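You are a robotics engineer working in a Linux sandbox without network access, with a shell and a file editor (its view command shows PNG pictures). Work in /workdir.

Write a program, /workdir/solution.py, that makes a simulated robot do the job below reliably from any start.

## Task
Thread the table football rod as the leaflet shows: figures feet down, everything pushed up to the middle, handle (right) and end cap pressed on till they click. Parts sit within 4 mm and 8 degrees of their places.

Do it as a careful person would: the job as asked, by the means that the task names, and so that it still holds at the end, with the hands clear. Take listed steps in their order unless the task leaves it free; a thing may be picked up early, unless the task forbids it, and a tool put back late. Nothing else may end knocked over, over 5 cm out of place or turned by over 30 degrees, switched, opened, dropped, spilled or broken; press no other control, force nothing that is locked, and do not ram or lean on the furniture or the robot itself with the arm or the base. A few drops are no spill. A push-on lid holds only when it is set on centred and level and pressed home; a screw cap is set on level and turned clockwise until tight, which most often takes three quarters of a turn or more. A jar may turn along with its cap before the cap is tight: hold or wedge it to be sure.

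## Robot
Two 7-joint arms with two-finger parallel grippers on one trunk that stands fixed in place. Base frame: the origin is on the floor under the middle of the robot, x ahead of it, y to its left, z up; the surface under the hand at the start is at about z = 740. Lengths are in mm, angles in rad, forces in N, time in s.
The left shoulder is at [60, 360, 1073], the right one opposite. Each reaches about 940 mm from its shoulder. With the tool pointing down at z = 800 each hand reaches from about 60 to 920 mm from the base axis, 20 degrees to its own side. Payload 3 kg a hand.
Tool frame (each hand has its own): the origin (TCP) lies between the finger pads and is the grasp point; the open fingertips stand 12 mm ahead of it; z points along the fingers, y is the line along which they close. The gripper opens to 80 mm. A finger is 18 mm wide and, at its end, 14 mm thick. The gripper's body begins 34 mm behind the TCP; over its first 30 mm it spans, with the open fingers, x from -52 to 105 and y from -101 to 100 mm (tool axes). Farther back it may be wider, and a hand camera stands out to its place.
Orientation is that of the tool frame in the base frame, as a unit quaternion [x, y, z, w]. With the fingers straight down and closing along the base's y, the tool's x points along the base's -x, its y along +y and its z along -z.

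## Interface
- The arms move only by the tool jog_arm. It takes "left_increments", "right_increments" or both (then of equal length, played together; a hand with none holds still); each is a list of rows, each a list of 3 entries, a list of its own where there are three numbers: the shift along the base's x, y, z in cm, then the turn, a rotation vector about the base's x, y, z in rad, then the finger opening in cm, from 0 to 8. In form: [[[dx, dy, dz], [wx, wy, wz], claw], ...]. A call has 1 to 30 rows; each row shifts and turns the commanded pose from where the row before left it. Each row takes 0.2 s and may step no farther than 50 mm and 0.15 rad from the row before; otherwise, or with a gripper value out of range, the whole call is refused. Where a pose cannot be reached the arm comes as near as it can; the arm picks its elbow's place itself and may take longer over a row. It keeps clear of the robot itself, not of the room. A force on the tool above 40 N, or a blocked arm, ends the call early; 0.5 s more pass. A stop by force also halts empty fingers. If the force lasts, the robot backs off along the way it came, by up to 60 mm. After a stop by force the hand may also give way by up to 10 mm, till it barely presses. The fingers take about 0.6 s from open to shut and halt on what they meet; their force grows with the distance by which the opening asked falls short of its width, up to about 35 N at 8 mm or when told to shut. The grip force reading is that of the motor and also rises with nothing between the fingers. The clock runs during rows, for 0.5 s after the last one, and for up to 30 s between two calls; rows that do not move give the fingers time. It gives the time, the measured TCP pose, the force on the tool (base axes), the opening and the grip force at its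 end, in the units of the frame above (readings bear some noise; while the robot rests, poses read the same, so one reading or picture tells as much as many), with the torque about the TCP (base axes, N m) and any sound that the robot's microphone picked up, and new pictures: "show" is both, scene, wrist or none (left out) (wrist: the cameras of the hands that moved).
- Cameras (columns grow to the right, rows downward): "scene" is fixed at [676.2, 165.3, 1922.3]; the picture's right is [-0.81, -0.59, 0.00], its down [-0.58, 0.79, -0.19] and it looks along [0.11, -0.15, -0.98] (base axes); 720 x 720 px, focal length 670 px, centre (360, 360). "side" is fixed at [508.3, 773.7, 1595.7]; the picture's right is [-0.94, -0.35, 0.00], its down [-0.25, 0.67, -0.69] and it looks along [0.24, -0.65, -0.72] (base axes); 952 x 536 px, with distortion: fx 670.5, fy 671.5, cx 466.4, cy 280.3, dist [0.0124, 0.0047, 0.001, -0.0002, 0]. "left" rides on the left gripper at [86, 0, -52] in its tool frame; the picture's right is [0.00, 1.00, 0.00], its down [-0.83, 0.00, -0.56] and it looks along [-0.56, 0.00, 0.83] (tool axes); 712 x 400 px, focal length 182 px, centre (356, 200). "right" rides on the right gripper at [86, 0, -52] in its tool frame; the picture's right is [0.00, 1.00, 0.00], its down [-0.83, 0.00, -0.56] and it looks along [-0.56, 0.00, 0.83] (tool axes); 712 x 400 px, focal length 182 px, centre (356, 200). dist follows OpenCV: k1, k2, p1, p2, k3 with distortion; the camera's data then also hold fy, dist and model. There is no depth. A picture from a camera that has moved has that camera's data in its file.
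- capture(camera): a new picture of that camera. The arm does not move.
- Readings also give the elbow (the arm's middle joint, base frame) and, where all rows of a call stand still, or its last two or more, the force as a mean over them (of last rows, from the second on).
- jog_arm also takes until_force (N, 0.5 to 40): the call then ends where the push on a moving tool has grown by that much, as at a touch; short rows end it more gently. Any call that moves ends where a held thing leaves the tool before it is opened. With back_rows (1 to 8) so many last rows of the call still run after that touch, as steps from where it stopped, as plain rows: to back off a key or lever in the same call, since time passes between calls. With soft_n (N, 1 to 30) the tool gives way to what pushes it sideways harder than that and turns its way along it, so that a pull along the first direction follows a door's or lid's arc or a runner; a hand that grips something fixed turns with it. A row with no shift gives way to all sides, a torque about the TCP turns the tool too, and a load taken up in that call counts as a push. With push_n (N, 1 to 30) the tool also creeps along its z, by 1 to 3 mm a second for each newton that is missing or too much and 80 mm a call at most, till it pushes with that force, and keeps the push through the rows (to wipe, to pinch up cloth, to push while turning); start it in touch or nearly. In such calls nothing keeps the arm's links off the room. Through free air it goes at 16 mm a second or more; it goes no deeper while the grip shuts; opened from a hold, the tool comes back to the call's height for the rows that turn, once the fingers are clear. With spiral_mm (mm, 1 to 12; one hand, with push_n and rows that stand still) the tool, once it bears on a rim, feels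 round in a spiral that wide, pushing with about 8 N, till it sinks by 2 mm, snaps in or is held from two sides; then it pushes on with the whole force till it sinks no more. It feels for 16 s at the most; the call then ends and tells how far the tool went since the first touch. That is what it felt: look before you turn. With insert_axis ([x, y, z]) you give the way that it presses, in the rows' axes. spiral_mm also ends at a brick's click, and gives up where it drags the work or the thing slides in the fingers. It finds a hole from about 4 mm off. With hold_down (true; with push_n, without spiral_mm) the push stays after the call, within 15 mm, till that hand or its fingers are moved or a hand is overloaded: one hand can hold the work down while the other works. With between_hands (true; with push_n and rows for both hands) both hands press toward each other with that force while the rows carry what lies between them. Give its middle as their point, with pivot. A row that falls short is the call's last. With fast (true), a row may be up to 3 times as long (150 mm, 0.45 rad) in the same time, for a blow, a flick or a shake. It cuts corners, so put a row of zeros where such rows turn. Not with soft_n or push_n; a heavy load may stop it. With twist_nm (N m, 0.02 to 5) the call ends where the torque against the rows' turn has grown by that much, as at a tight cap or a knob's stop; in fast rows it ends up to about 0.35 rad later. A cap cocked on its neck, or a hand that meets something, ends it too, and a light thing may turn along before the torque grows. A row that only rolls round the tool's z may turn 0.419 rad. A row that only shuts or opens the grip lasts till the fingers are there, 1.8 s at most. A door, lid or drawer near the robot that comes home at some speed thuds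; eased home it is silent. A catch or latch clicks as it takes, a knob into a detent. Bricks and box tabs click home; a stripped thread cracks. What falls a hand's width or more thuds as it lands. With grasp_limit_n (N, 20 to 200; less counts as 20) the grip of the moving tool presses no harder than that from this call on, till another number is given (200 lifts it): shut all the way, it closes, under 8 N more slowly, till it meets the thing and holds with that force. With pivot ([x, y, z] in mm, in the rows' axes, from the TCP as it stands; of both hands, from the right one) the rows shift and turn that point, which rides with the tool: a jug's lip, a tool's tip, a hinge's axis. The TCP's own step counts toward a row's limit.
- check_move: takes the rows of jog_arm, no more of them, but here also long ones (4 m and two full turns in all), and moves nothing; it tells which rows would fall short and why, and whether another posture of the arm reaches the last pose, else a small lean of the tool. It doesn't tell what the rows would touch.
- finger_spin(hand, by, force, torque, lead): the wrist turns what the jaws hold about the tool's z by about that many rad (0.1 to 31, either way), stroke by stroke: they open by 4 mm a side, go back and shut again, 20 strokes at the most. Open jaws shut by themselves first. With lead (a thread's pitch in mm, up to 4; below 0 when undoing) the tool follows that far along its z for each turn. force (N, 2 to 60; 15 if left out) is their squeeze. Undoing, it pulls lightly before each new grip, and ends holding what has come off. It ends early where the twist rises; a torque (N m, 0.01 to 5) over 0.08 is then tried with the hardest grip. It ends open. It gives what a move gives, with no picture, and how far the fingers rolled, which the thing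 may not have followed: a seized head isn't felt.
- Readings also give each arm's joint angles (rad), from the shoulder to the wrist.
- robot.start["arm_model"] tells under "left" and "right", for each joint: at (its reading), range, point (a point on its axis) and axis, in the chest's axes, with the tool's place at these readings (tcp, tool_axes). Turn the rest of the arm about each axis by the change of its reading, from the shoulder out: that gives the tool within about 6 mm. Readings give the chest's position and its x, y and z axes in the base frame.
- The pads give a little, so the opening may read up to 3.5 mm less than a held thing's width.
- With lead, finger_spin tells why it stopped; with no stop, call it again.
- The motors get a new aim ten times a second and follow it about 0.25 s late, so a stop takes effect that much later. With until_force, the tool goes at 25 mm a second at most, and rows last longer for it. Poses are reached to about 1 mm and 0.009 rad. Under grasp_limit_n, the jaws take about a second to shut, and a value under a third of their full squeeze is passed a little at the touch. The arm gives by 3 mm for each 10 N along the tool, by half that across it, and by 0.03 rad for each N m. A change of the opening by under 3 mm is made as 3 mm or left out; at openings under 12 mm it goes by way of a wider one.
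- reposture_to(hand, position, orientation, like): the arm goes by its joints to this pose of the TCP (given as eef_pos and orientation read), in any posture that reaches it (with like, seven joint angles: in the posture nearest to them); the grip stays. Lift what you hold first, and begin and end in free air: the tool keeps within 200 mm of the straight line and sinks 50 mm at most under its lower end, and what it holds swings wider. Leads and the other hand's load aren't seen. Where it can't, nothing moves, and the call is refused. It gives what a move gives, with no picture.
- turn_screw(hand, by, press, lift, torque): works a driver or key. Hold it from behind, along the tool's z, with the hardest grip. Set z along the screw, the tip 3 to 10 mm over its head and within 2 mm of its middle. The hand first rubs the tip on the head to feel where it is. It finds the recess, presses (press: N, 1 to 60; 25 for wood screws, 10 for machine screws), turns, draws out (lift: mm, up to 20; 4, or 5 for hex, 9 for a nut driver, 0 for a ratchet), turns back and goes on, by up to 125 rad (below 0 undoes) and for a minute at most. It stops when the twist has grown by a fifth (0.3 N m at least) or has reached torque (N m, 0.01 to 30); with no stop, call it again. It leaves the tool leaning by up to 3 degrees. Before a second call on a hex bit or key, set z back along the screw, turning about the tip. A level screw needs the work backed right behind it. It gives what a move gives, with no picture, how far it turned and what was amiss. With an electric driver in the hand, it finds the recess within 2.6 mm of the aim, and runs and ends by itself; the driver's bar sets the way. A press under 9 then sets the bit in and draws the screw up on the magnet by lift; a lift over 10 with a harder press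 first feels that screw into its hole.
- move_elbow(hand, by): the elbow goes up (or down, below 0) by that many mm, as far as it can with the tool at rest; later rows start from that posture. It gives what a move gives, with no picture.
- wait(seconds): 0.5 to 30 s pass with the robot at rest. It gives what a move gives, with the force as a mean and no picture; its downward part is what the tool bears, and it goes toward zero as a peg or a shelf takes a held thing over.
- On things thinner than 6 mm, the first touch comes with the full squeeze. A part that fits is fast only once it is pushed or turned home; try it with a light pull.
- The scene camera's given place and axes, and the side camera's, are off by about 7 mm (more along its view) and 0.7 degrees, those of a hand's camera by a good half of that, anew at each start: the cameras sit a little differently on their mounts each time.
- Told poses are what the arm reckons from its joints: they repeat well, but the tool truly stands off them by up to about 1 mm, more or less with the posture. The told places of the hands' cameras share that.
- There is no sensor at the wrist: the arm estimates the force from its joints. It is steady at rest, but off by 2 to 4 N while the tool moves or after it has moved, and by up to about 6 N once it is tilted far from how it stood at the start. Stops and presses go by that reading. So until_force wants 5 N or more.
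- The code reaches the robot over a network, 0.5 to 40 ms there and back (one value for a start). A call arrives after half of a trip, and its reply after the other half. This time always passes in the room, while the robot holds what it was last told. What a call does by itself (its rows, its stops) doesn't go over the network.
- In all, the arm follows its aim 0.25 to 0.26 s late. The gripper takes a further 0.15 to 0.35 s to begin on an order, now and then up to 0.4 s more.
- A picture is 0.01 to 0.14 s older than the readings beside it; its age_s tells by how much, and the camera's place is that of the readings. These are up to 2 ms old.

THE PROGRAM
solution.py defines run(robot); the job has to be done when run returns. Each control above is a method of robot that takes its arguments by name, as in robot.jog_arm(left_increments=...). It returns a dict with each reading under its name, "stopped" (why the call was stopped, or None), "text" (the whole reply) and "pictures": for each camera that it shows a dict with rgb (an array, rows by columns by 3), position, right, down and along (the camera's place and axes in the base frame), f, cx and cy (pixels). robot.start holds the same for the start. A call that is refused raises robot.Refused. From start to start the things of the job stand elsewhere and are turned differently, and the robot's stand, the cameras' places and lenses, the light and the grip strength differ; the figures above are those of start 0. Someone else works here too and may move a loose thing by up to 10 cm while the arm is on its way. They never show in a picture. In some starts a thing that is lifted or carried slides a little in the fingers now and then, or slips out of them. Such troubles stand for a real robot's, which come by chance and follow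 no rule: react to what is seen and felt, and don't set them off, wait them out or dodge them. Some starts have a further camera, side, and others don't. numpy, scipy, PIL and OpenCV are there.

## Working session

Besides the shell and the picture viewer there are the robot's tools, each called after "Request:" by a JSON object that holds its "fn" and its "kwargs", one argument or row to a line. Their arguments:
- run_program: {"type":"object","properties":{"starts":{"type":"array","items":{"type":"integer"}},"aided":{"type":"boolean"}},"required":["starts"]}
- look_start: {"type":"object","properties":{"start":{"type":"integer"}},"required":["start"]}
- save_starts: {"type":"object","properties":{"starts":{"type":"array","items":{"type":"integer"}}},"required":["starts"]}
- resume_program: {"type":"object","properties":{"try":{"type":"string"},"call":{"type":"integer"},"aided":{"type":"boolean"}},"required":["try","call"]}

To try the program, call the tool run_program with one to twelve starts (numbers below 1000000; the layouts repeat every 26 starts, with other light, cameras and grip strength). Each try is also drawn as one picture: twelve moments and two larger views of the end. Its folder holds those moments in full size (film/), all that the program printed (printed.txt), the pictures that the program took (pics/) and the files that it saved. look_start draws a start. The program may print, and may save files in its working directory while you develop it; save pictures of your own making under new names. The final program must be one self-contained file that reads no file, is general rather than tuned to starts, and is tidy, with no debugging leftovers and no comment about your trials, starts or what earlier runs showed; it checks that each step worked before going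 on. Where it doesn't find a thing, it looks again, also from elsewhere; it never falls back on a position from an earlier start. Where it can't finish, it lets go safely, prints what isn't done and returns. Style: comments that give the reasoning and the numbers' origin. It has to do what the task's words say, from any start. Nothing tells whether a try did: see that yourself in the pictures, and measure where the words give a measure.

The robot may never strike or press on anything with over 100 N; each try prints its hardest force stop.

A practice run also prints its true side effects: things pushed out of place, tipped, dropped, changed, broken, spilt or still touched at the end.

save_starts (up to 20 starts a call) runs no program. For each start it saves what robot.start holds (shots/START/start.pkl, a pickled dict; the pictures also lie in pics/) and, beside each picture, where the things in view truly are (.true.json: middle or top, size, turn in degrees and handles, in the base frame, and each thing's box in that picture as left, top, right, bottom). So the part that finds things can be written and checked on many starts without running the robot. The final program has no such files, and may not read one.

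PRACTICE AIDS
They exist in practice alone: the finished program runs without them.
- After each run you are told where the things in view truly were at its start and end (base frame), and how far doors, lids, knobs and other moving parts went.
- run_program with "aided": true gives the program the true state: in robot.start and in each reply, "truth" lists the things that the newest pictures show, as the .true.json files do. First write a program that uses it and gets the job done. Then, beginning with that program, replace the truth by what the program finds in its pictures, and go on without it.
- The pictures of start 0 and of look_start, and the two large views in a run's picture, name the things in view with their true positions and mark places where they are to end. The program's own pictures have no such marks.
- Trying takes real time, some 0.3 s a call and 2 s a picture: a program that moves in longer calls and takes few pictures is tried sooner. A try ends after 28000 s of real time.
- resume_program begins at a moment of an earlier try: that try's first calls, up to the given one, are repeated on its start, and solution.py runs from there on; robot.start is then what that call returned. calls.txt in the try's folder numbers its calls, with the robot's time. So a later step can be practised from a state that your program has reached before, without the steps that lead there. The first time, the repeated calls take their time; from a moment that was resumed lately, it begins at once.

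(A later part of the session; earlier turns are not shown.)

View /workdir/v/m0.png

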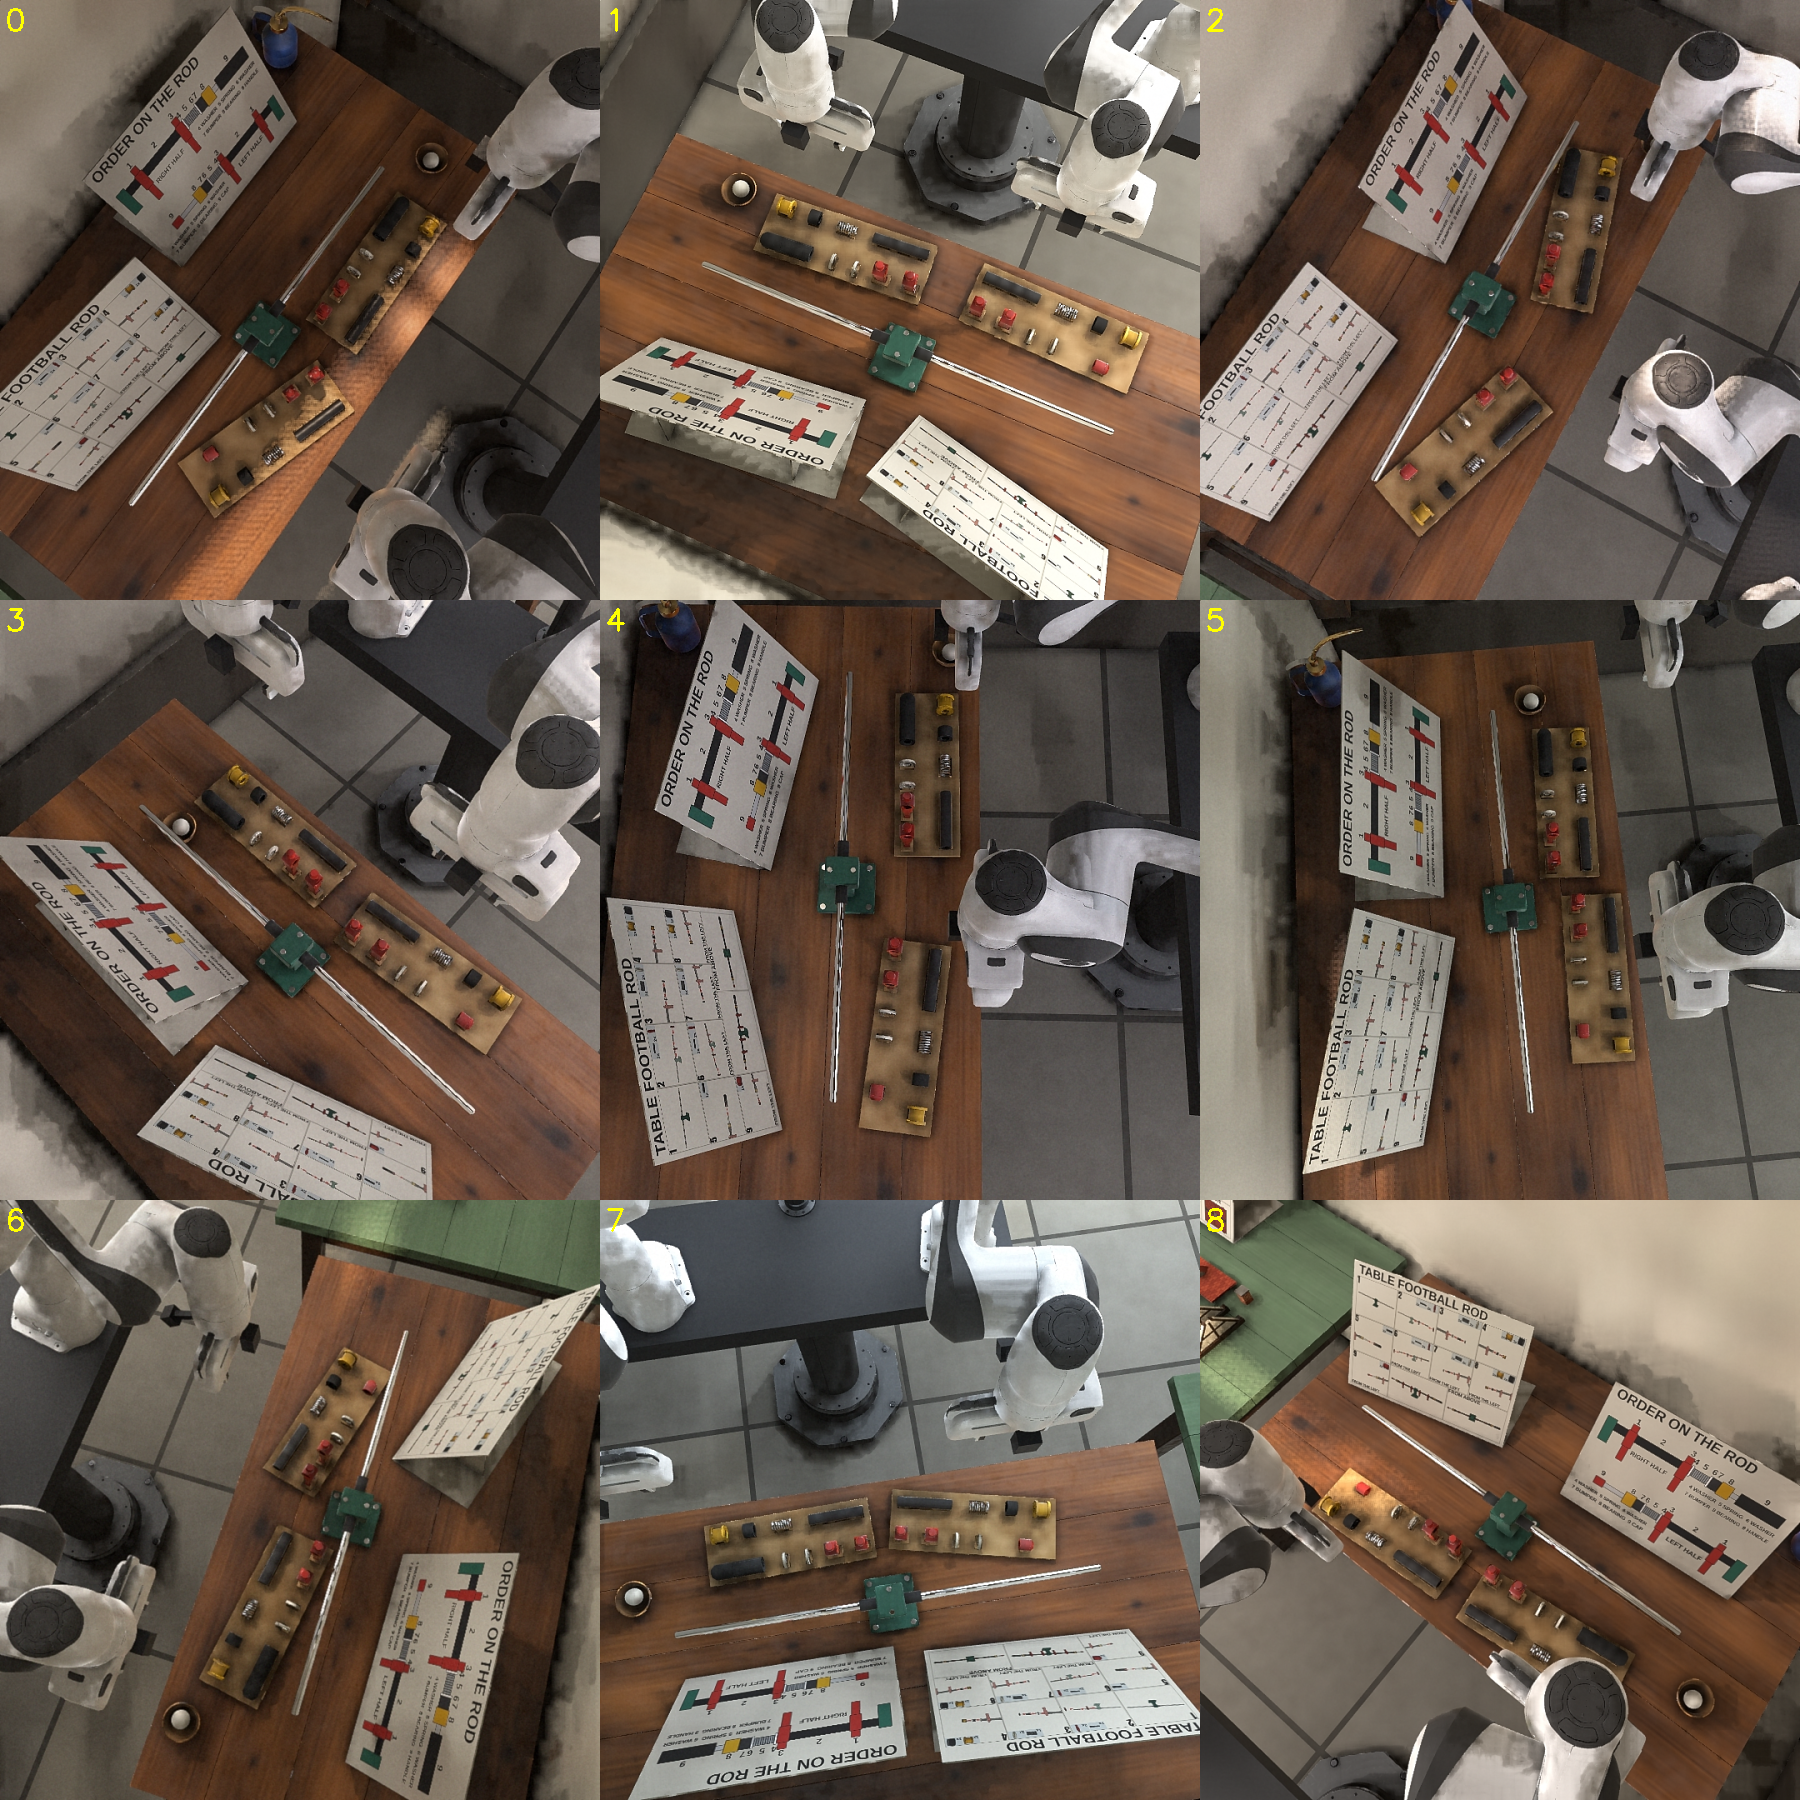

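View /workdir/v/m1.png

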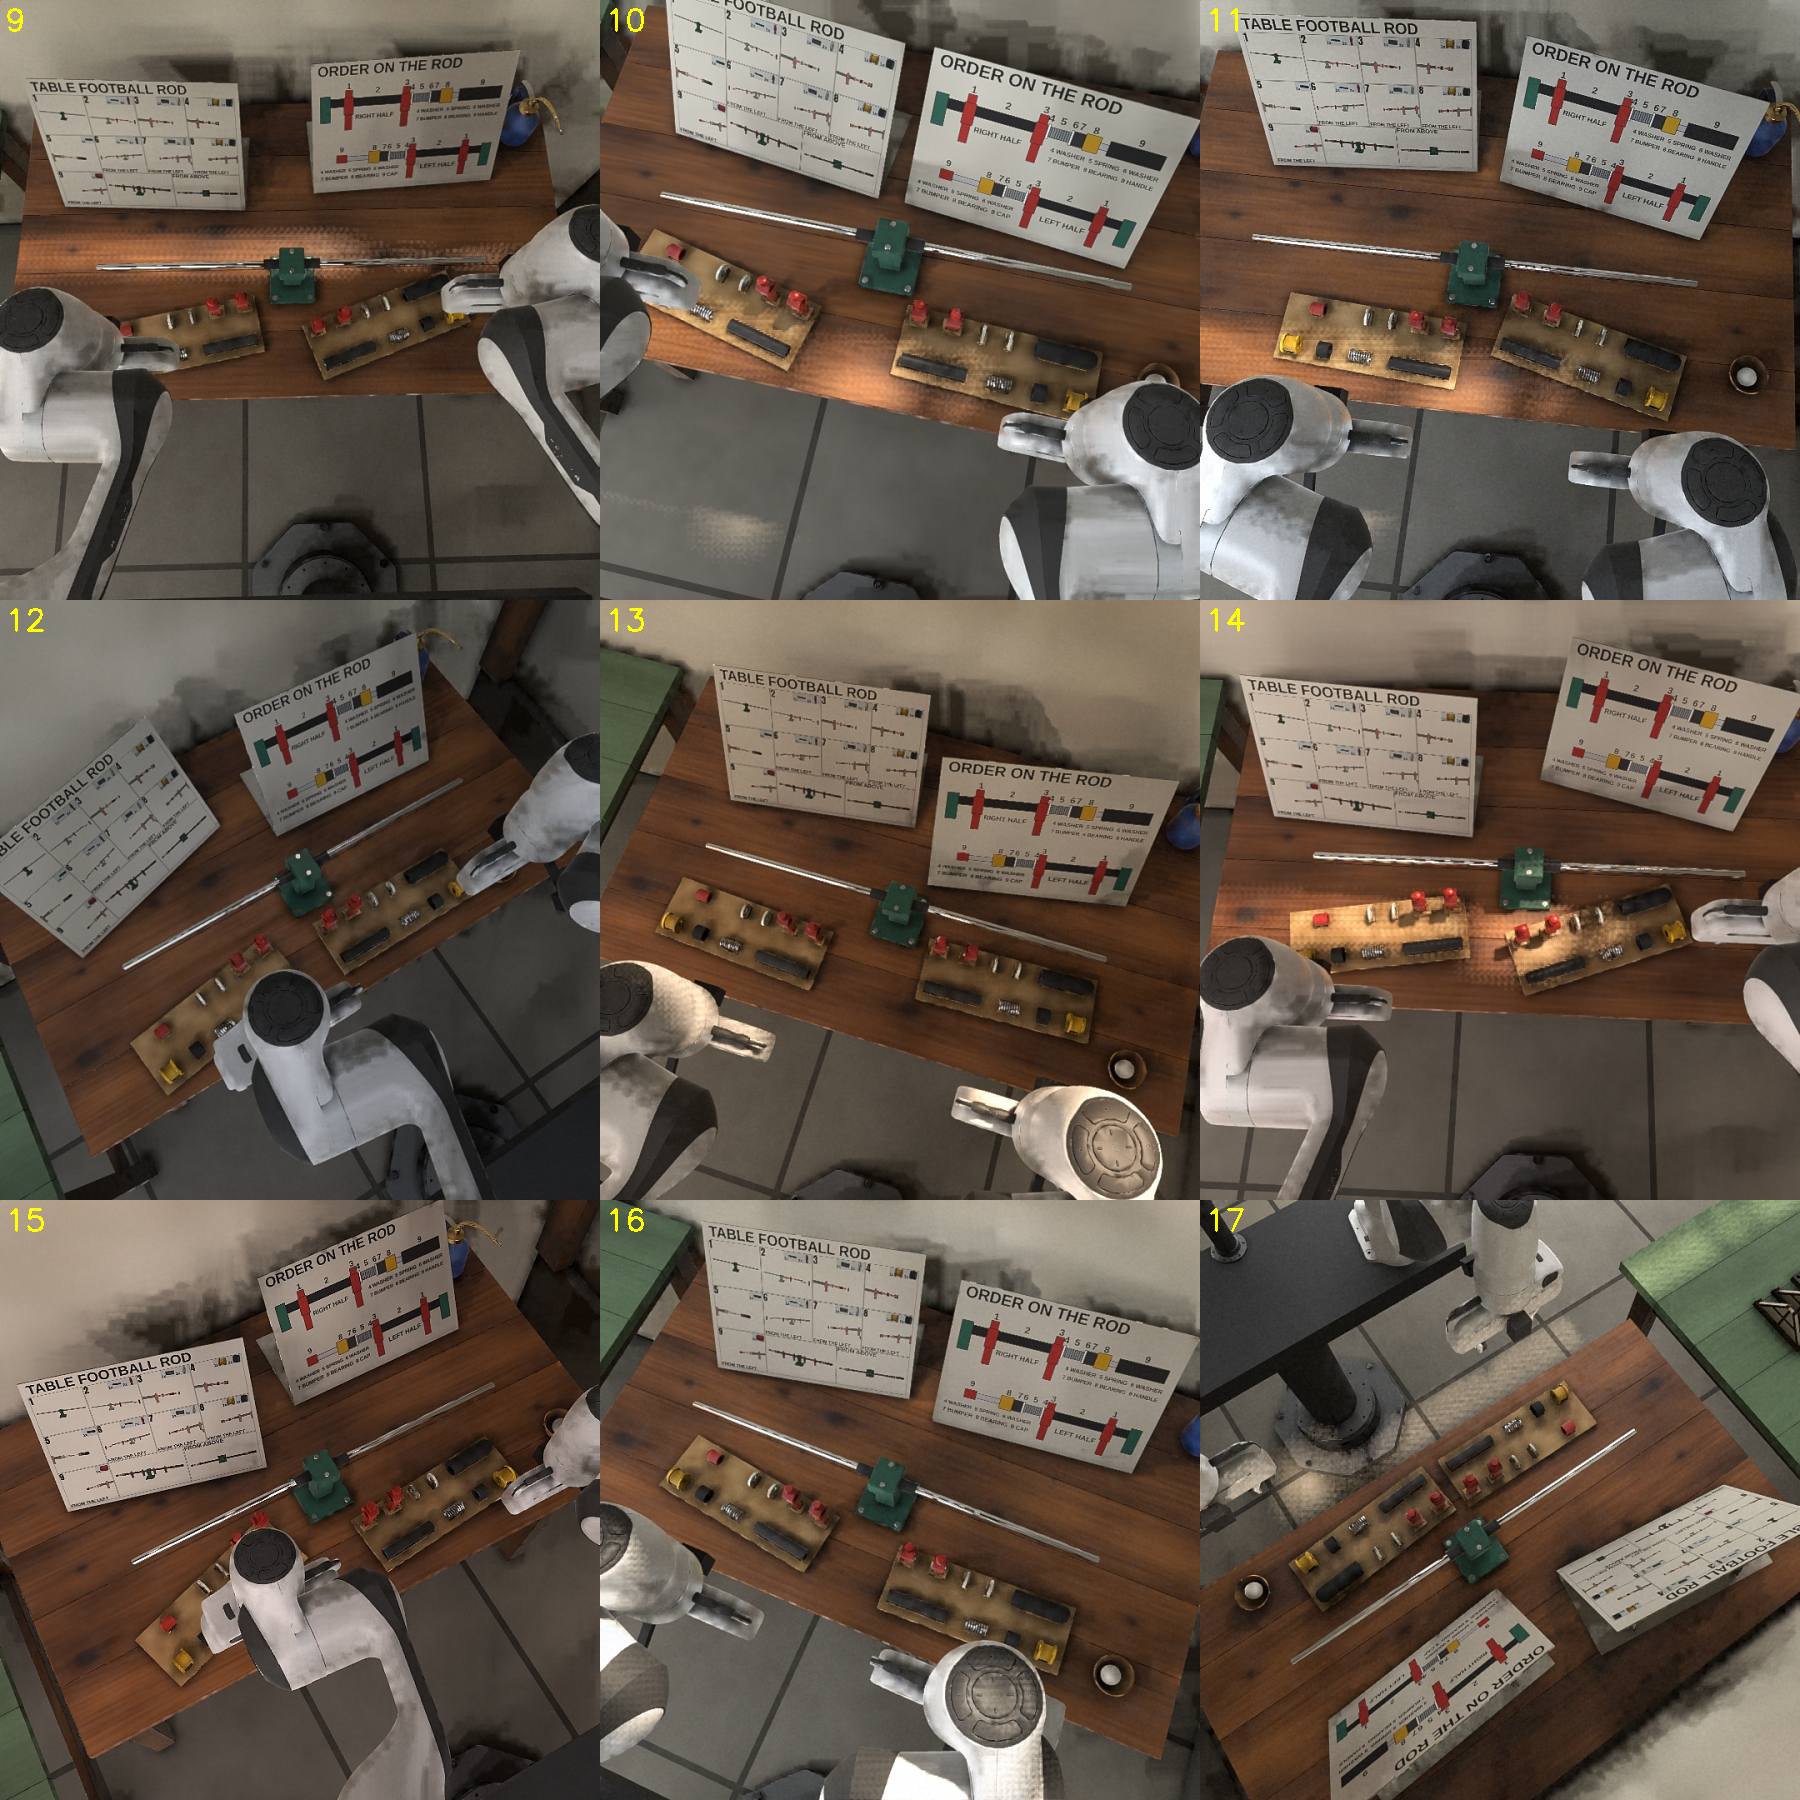

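View /workdir/v/m2.png

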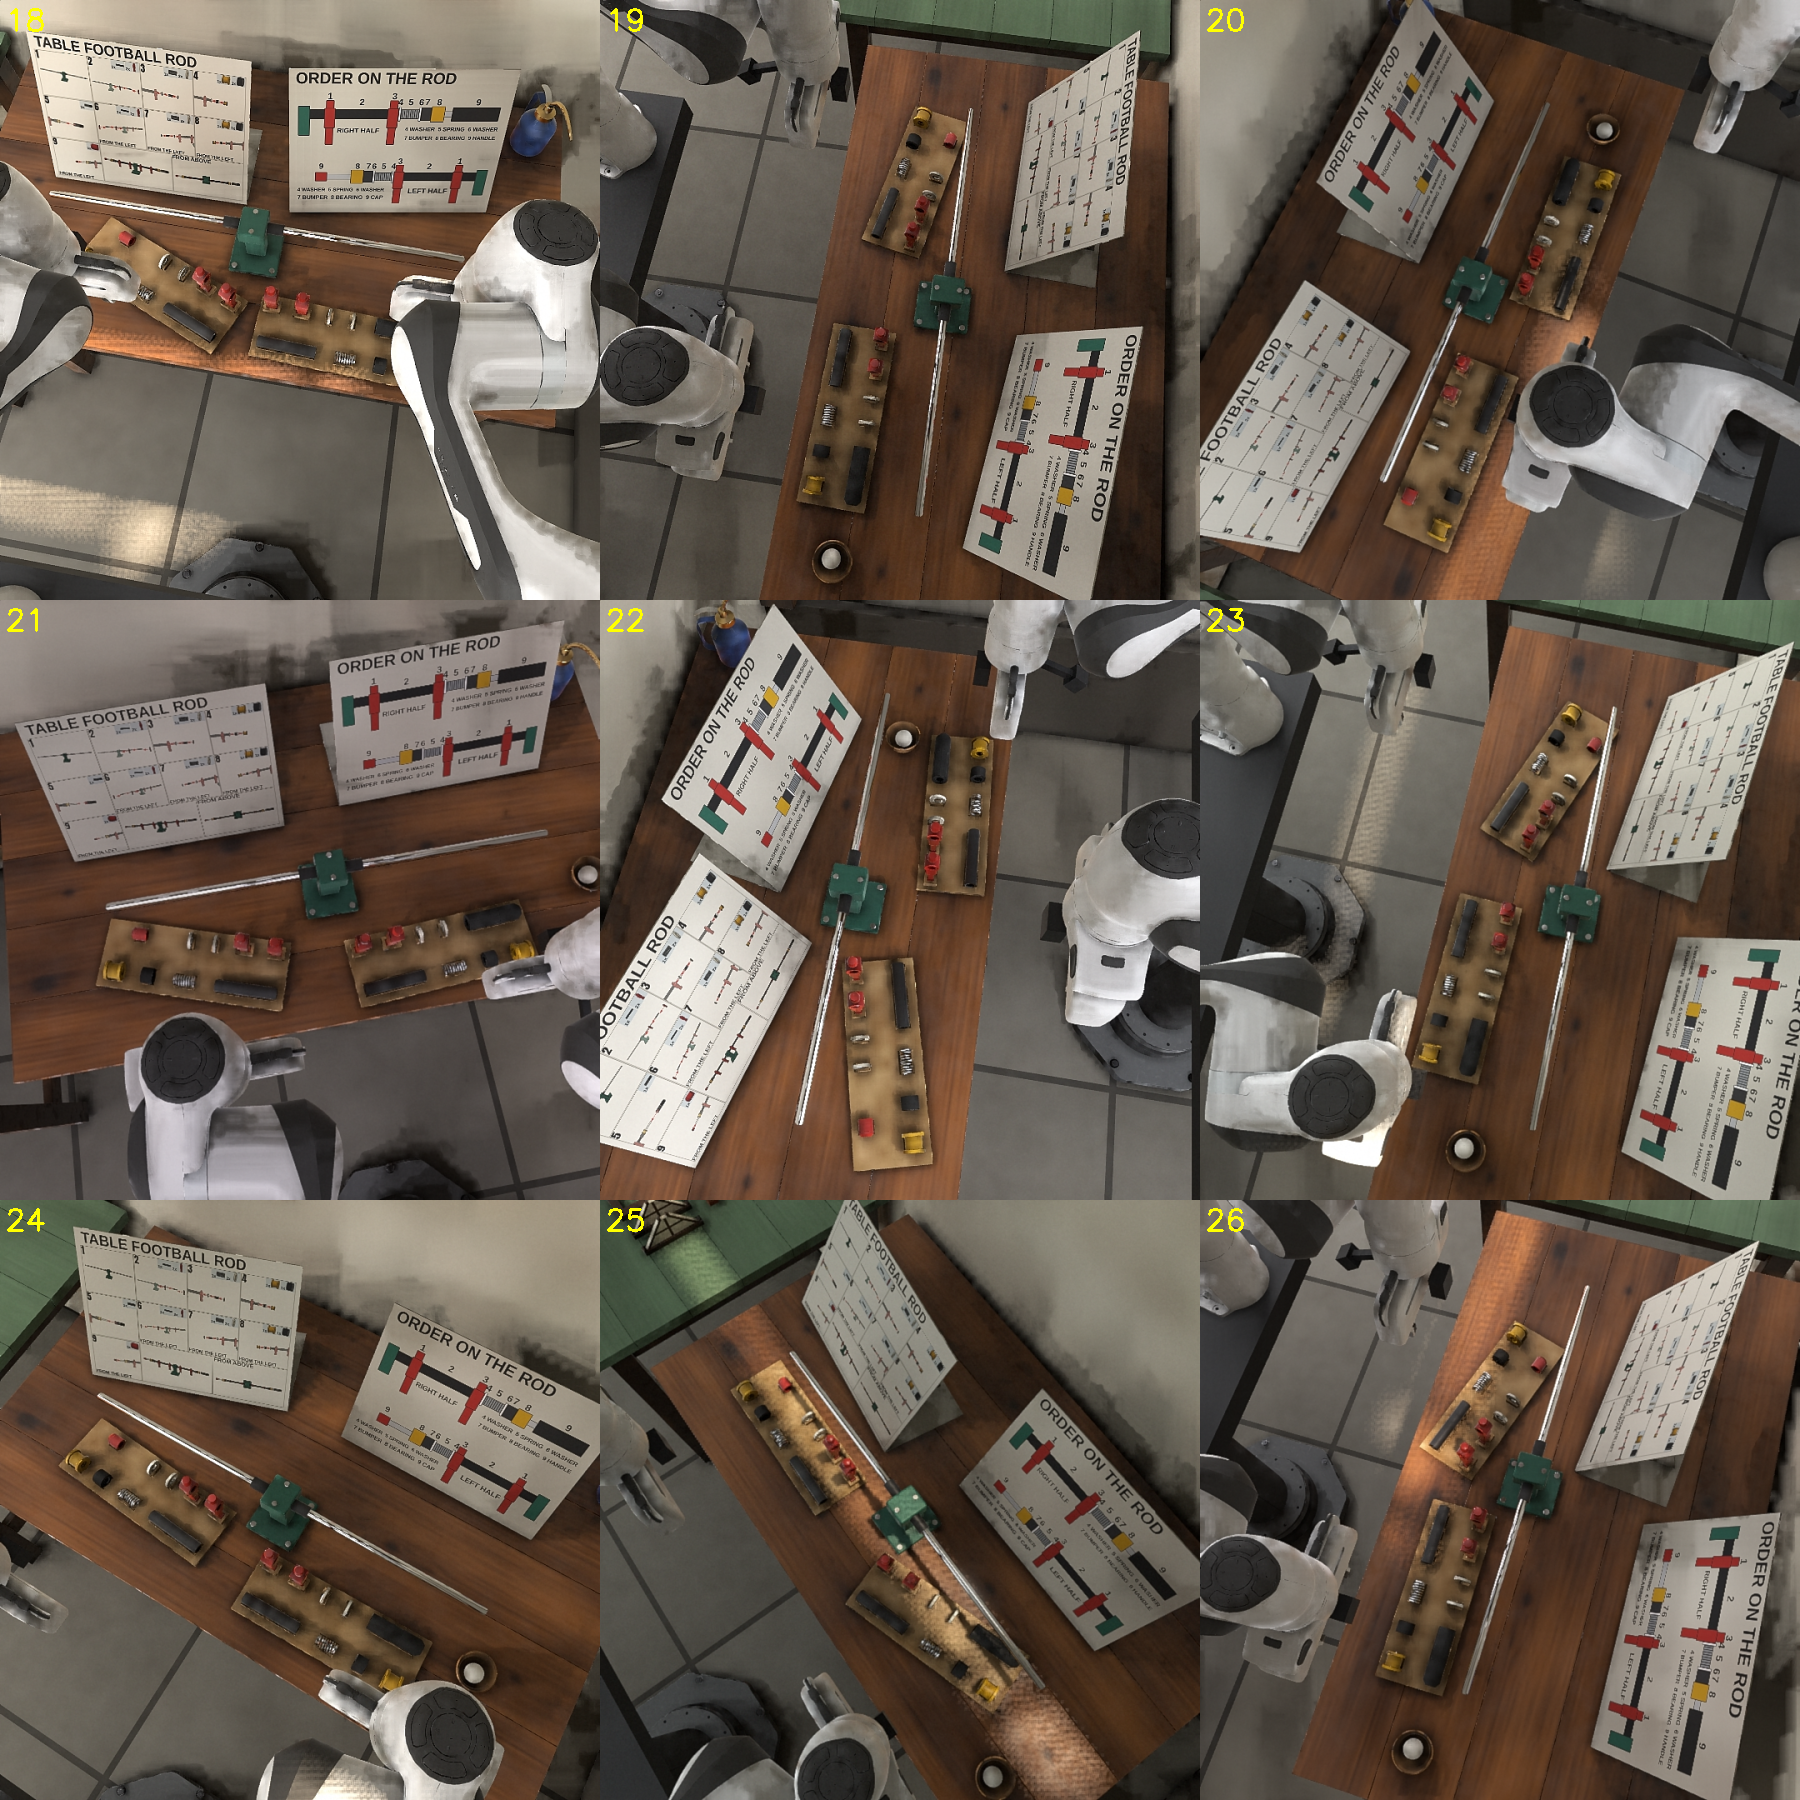

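```bash
cd /workdir; python3 - <<'E'
import json,pickle,os,collections
c=collections.Counter()
for i in range(40):
  for cam in ['scene','side','left','right']:
    t=json.load(open(f'/workdir/shots/{i}/pics/000_{cam}.true.json'))
    for x in t['things']: c[(x['name'],tuple(x['size']),tuple(x.keys()))]+=1
for k,v in c.items(): print(k,v)
for i in range(0,12):
    d=pickle.load(open(f'/workdir/shots/{i}/start.pkl','rb'))
    p=d['pictures']
    print(i,[ (k,p[k]['rgb'].shape,p[k]['f'],p[k].get('dist')) for k in p], p['side']['position'])
E
```

```text
('football figure', (24.0, 26.0, 104.0), ('name', 'centre', 'size', 'yaw', 'tilt', 'foot_top_z', 'box')) 634
('spacer tube', (116.0, 21.0, 21.0), ('name', 'centre', 'size', 'yaw', 'tilt', 'foot_top_z', 'box')) 314
('nylon washer', (5.0, 31.0, 31.0), ('name', 'centre', 'size', 'yaw', 'tilt', 'foot_top_z', 'box')) 601
('buffer spring', (40.0, 21.0, 21.0), ('name', 'centre', 'size', 'yaw', 'tilt', 'foot_top_z', 'box')) 317
('rubber bumper', (22.0, 29.0, 29.0), ('name', 'centre', 'size', 'yaw', 'tilt', 'foot_top_z', 'box')) 311
('rod bearing', (30.0, 35.0, 35.0), ('name', 'centre', 'size', 'yaw', 'tilt', 'foot_top_z', 'box')) 309
('nylon washer', (5.0, 31.0, 31.0), ('name', 'centre', 'size', 'yaw', 'tilt', 'foot_top_z')) 39
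('football figure', (24.0, 26.0, 104.0), ('name', 'centre', 'size', 'yaw', 'tilt', 'foot_top_z')) 6
('rubber bumper', (22.0, 29.0, 29.0), ('name', 'centre', 'size', 'yaw', 'tilt', 'foot_top_z')) 9
('rod bearing', (30.0, 35.0, 35.0), ('name', 'centre', 'size', 'yaw', 'tilt', 'foot_top_z')) 11
('spacer tube', (116.0, 21.0, 21.0), ('name', 'centre', 'size', 'yaw', 'tilt', 'foot_top_z')) 6
('buffer spring', (40.0, 21.0, 21.0), ('name', 'centre', 'size', 'yaw', 'tilt', 'foot_top_z')) 3
0 [('scene', (720, 720, 3), 670.1, None), ('right', (400, 712, 3), 182.1, None), ('left', (400, 712, 3), 182.1, None), ('side', (536, 952, 3), 670.5, array([ 0.0124,  0.0047,  0.001 , -0.0002,  0.    ]))] [ 508.3  773.7 1595.7]
1 [('scene', (720, 720, 3), 933.6, None), ('right', (400, 712, 3), 182.1, None), ('left', (400, 712, 3), 182.1, None), ('side', (536, 952, 3), 738.8, array([ 0.0124,  0.0047,  0.001 , -0.0002,  0.    ]))] [  74.9 -609.9 1321.8]
2 [('scene', (720, 720, 3), 937.6, None), ('right', (400, 712, 3), 182.1, None), ('left', (400, 712, 3), 182.1, None), ('side', (536, 952, 3), 738.8, array([ 0.0124,  0.0047,  0.001 , -0.0002,  0.    ]))] [ 216.9 -591.7 1466. ]
3 [('scene', (720, 720, 3), 680.6, None), ('right', (400, 712, 3), 182.1, None), ('left', (400, 712, 3), 182.1, None), ('side', (536, 952, 3), 738.8, array([ 0.0124,  0.0047,  0.001 , -0.0002,  0.    ]))] [ 222.3  189.8 2143.9]
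4 [('scene', (720, 720, 3), 932.7, None), ('right', (400, 712, 3), 182.1, None), ('left', (400, 712, 3), 182.1, None), ('side', (536, 952, 3), 660.4, array([ 0.0124,  0.0047,  0.001 , -0.0002,  0.    ]))] [ 460.3   -3.4 1855.9]
5 [('scene', (720, 720, 3), 663.0, None), ('right', (400, 712, 3), 182.1, None), ('left', (400, 712, 3), 182.1, None), ('side', (536, 952, 3), 738.8, array([ 0.0124,  0.0047,  0.001 , -0.0002,  0.    ]))] [ 249.3 1109.3 1706.1]
6 [('scene', (720, 720, 3), 677.0, None), ('right', (400, 712, 3), 182.1, None), ('left', (400, 712, 3), 182.1, None), ('side', (536, 952, 3), 681.7, array([ 0.0124,  0.0047,  0.001 , -0.0002,  0.    ]))] [ 383.2  297.5 1900.1]
7 [('scene', (720, 720, 3), 665.9, None), ('right', (400, 712, 3), 182.1, None), ('left', (400, 712, 3), 182.1, None), ('side', (536, 952, 3), 738.8, array([ 0.0124,  0.0047,  0.001 , -0.0002,  0.    ]))] [ 254.8   70.9 2220.5]
8 [('scene', (720, 720, 3), 673.5, None), ('right', (400, 712, 3), 182.1, None), ('left', (400, 712, 3), 182.1, None), ('side', (536, 952, 3), 656.2, array([ 0.0124,  0.0047,  0.001 , -0.0002,  0.    ]))] [ 619.5 -745.2 1470.4]
9 [('scene', (720, 720, 3), 664.3, None), ('right', (400, 712, 3), 182.1, None), ('left', (400, 712, 3), 182.1, None), ('side', (536, 952, 3), 625.2, array([ 0.0124,  0.0047,  0.001 , -0.0002,  0.    ]))] [ 630.2  855.6 1646.2]
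10 [('scene', (720, 720, 3), 800.3, None), ('right', (400, 712, 3), 182.1, None), ('left', (400, 712, 3), 182.1, None), ('side', (536, 952, 3), 532.6, array([ 0.0124,  0.0047,  0.001 , -0.0002,  0.    ]))] [ 949.9 -606.8 1551.1]
11 [('scene', (720, 720, 3), 729.4, None), ('right', (400, 712, 3), 182.1, None), ('left', (400, 712, 3), 182.1, None), ('side', (536, 952, 3), 635.0, array([ 0.0124,  0.0047,  0.001 , -0.0002,  0.    ]))] [ 450.1  662.6 1683.5]
```

Request:
{"fn": "look_start", "kwargs": {
  "start": 25
}}

```text
time: 0.0
left_eef_pos: [508.9, 254.3, 1140.6]
left_orientation: [0.0, 1.0, 0.0, 0.0]
left_contact_force: [0.0, 0.0, 0.0]
left_wrist_torque: [0.0, 0.0, 0.0]
left_gripper_width: 80.1
left_grip_force: 0.1
left_joint angles: [0.113, -0.307, 0.106, 2.218, 0.035, 1.229, 0.202]
left_elbow: [42.0, 353.1, 1399.0]
right_eef_pos: [542.0, -196.0, 1054.3]
right_orientation: [0.0, 1.0, 0.0, 0.0]
right_contact_force: [0.0, 0.0, 0.0]
right_wrist_torque: [0.0, 0.0, 0.0]
right_gripper_width: 80.1
right_grip_force: 0.2
right_joint angles: [0.23, -0.096, 0.094, 2.227, 0.01, 1.011, 0.319]
right_elbow: [108.0, -340.8, 1395.1]
chest position: [0.2, 0.2, 1073.0]
chest axes: [[1.0, 0.0, 0.0], [0.0, 1.0, 0.0], [0.0, 0.0, 1.0]]
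pictures: runs/003_start25/pics/000_scene.png, runs/003_start25/pics/000_right.png, runs/003_start25/pics/000_left.png, runs/003_start25/pics/000_side.png
```

View /workdir/runs/003_start25/pics/000_side.png

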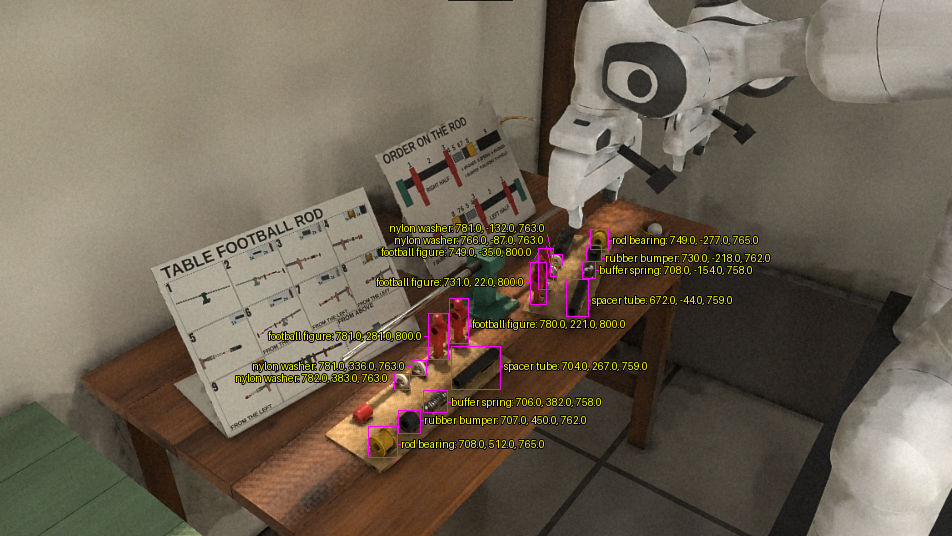

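```bash
cd /workdir; cat > lib0.py <<'E'
import pickle, numpy as np, cv2, json
def load(i): return pickle.load(open(f'/workdir/shots/{i}/start.pkl','rb'))
def proj(p,X):
    X=np.asarray(X,float)-p['position']
    x=X@p['right'];y=X@p['down'];z=X@p['along']
    u=x/z;v=y/z
    if 'dist' in p:
        k1,k2,p1,p2,k3=p['dist'];r2=u*u+v*v;g=1+k1*r2+k2*r2**2+k3*r2**3
        u,v=u*g+2*p1*u*v+p2*(r2+2*u*u),v*g+p1*(r2+2*v*v)+2*p2*u*v
    return np.stack([p['cx']+p['f']*u,p['cy']+p.get('fy',p['f'])*v],-1)
def ortho(p,z,x0,x1,y0,y1,s=1.):
    xs=np.arange(x1,x0,-1/s);ys=np.arange(y1,y0,-1/s)
    X,Y=np.meshgrid(xs,ys,indexing='ij')
    uv=proj(p,np.stack([X,Y,np.full_like(X,z)],-1)).astype(np.float32)
    return cv2.remap(p['rgb'],uv[...,0]-.5,uv[...,1]-.5,cv2.INTER_CUBIC)
E
python3 - <<'E'
from lib0 import *
rows=[]
for i in [0,1,3,8,13,20,22,25]:
    d=load(i)
    a=[]
    for c in ['scene']:
        im=ortho(d['pictures'][c],860,560,960,-450,650,0.8)
        for y in range(-400,650,100): cv2.line(im,(int((650-y)*.8),0),(int((650-y)*.8),12),(255,255,0)); cv2.putText(im,str(y),(int((650-y)*.8),24),0,.4,(255,255,0))
        for x in range(600,960,50): cv2.line(im,(0,int((960-x)*.8)),(12,int((960-x)*.8)),(255,255,0)); cv2.putText(im,str(x),(14,int((960-x)*.8)),0,.4,(255,255,0))
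        a.append(im)
    rows.append(np.hstack(a))
cv2.imwrite('v/a.png',np.hstack([np.vstack(rows[:4]),np.vstack(rows[4:])])[...,::-1])
E
```

```text
(no output)
```

View /workdir/v/a.png

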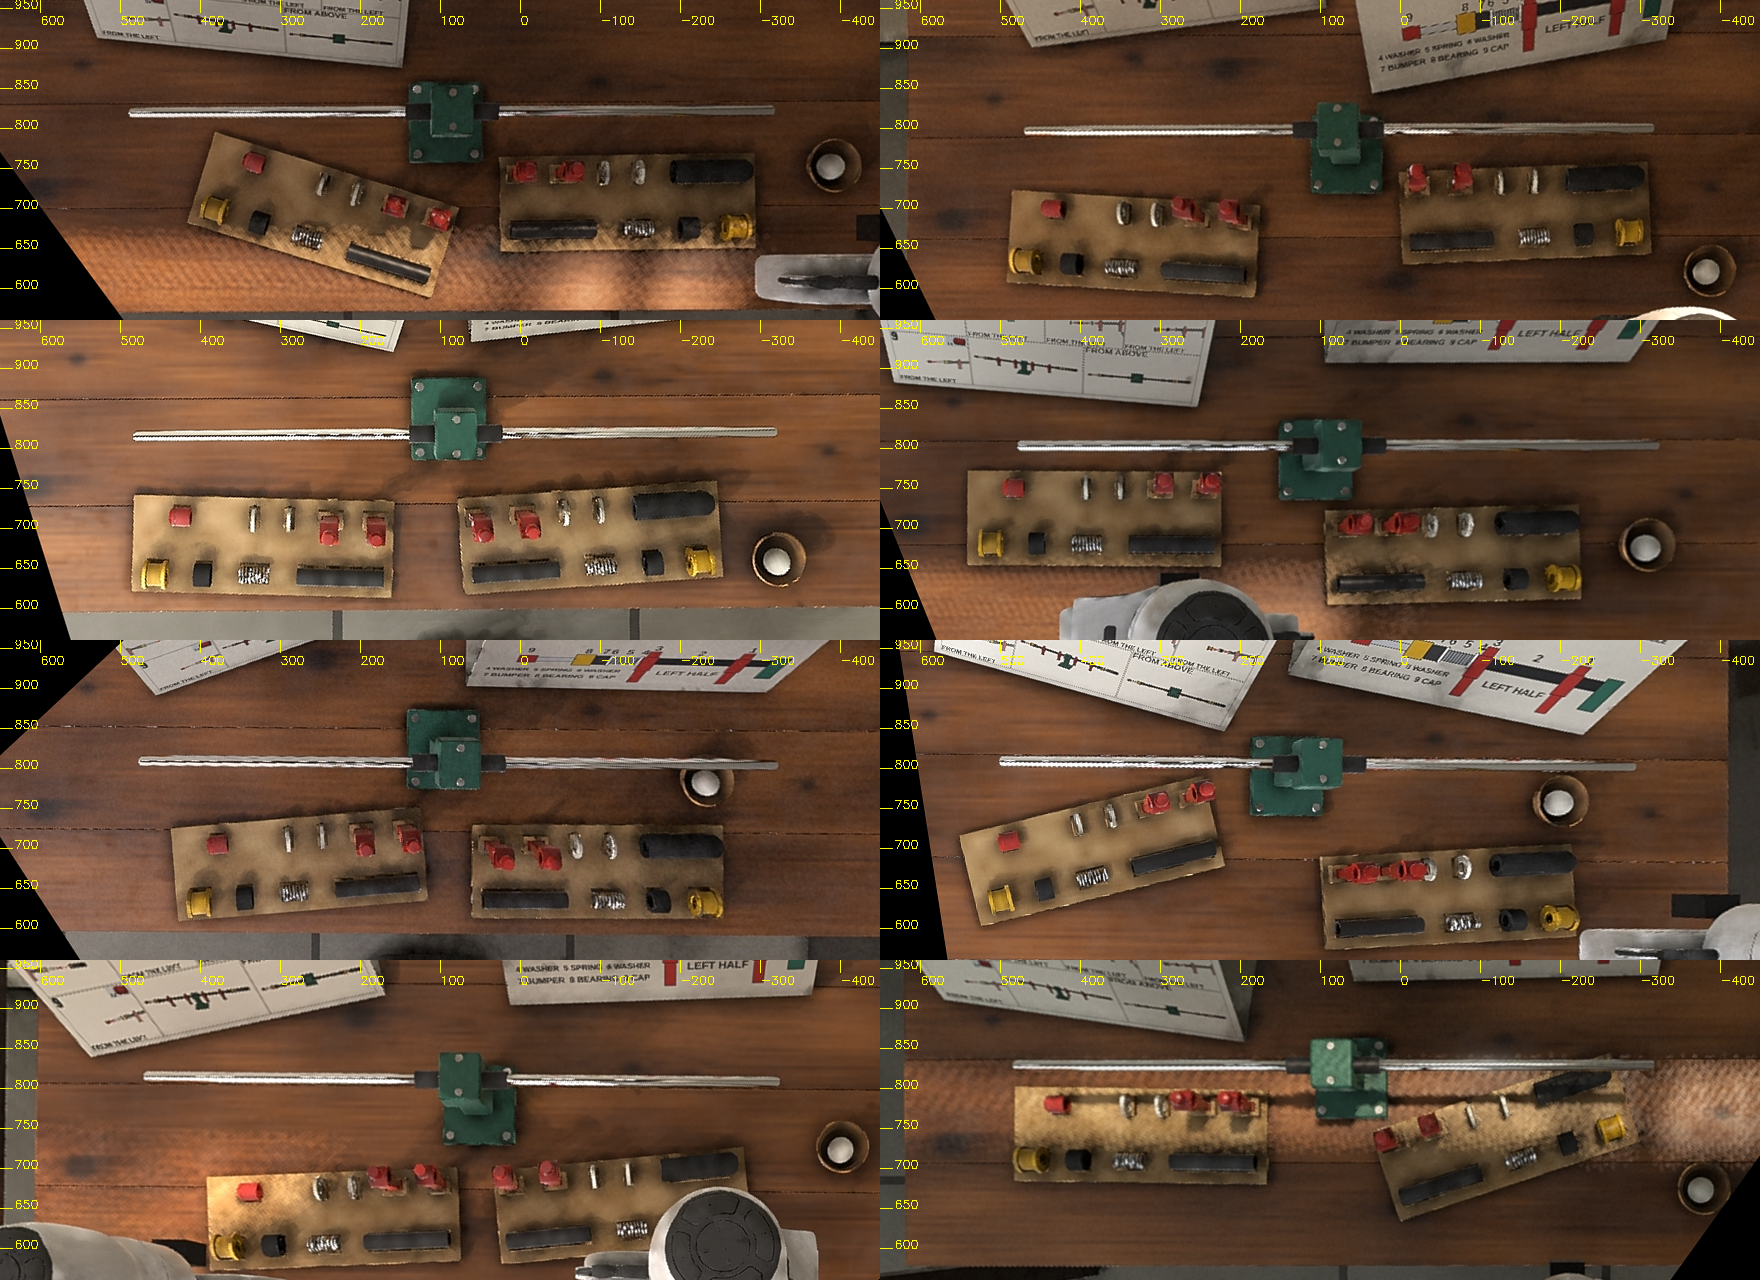

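```bash
cd /workdir; python3 - <<'E'
from lib0 import *
from scipy.optimize import least_squares
# green top centroid & black collars: look at orthos at several heights from scene and side
rows=[]
for i in [0,9]:
  d=load(i)
  for z in [850,870,890]:
    a=[]
    for c in ['scene','side','left','right']:
        im=ortho(d['pictures'][c],z,760,880,-30,200,2)
        for y in range(0,200,50): cv2.line(im,(int((200-y)*2),0),(int((200-y)*2),12),(255,255,0)); cv2.putText(im,str(y),(int((200-y)*2),24),0,.4,(255,255,0))
        for x in range(780,880,20): cv2.line(im,(0,int((880-x)*2)),(12,int((880-x)*2)),(255,255,0)); cv2.putText(im,str(x),(14,int((880-x)*2)),0,.4,(255,255,0))
        a.append(im)
    rows.append(np.hstack(a))
cv2.imwrite('v/a.png',np.vstack(rows)[...,::-1])
E
```

```text
(no output)
```

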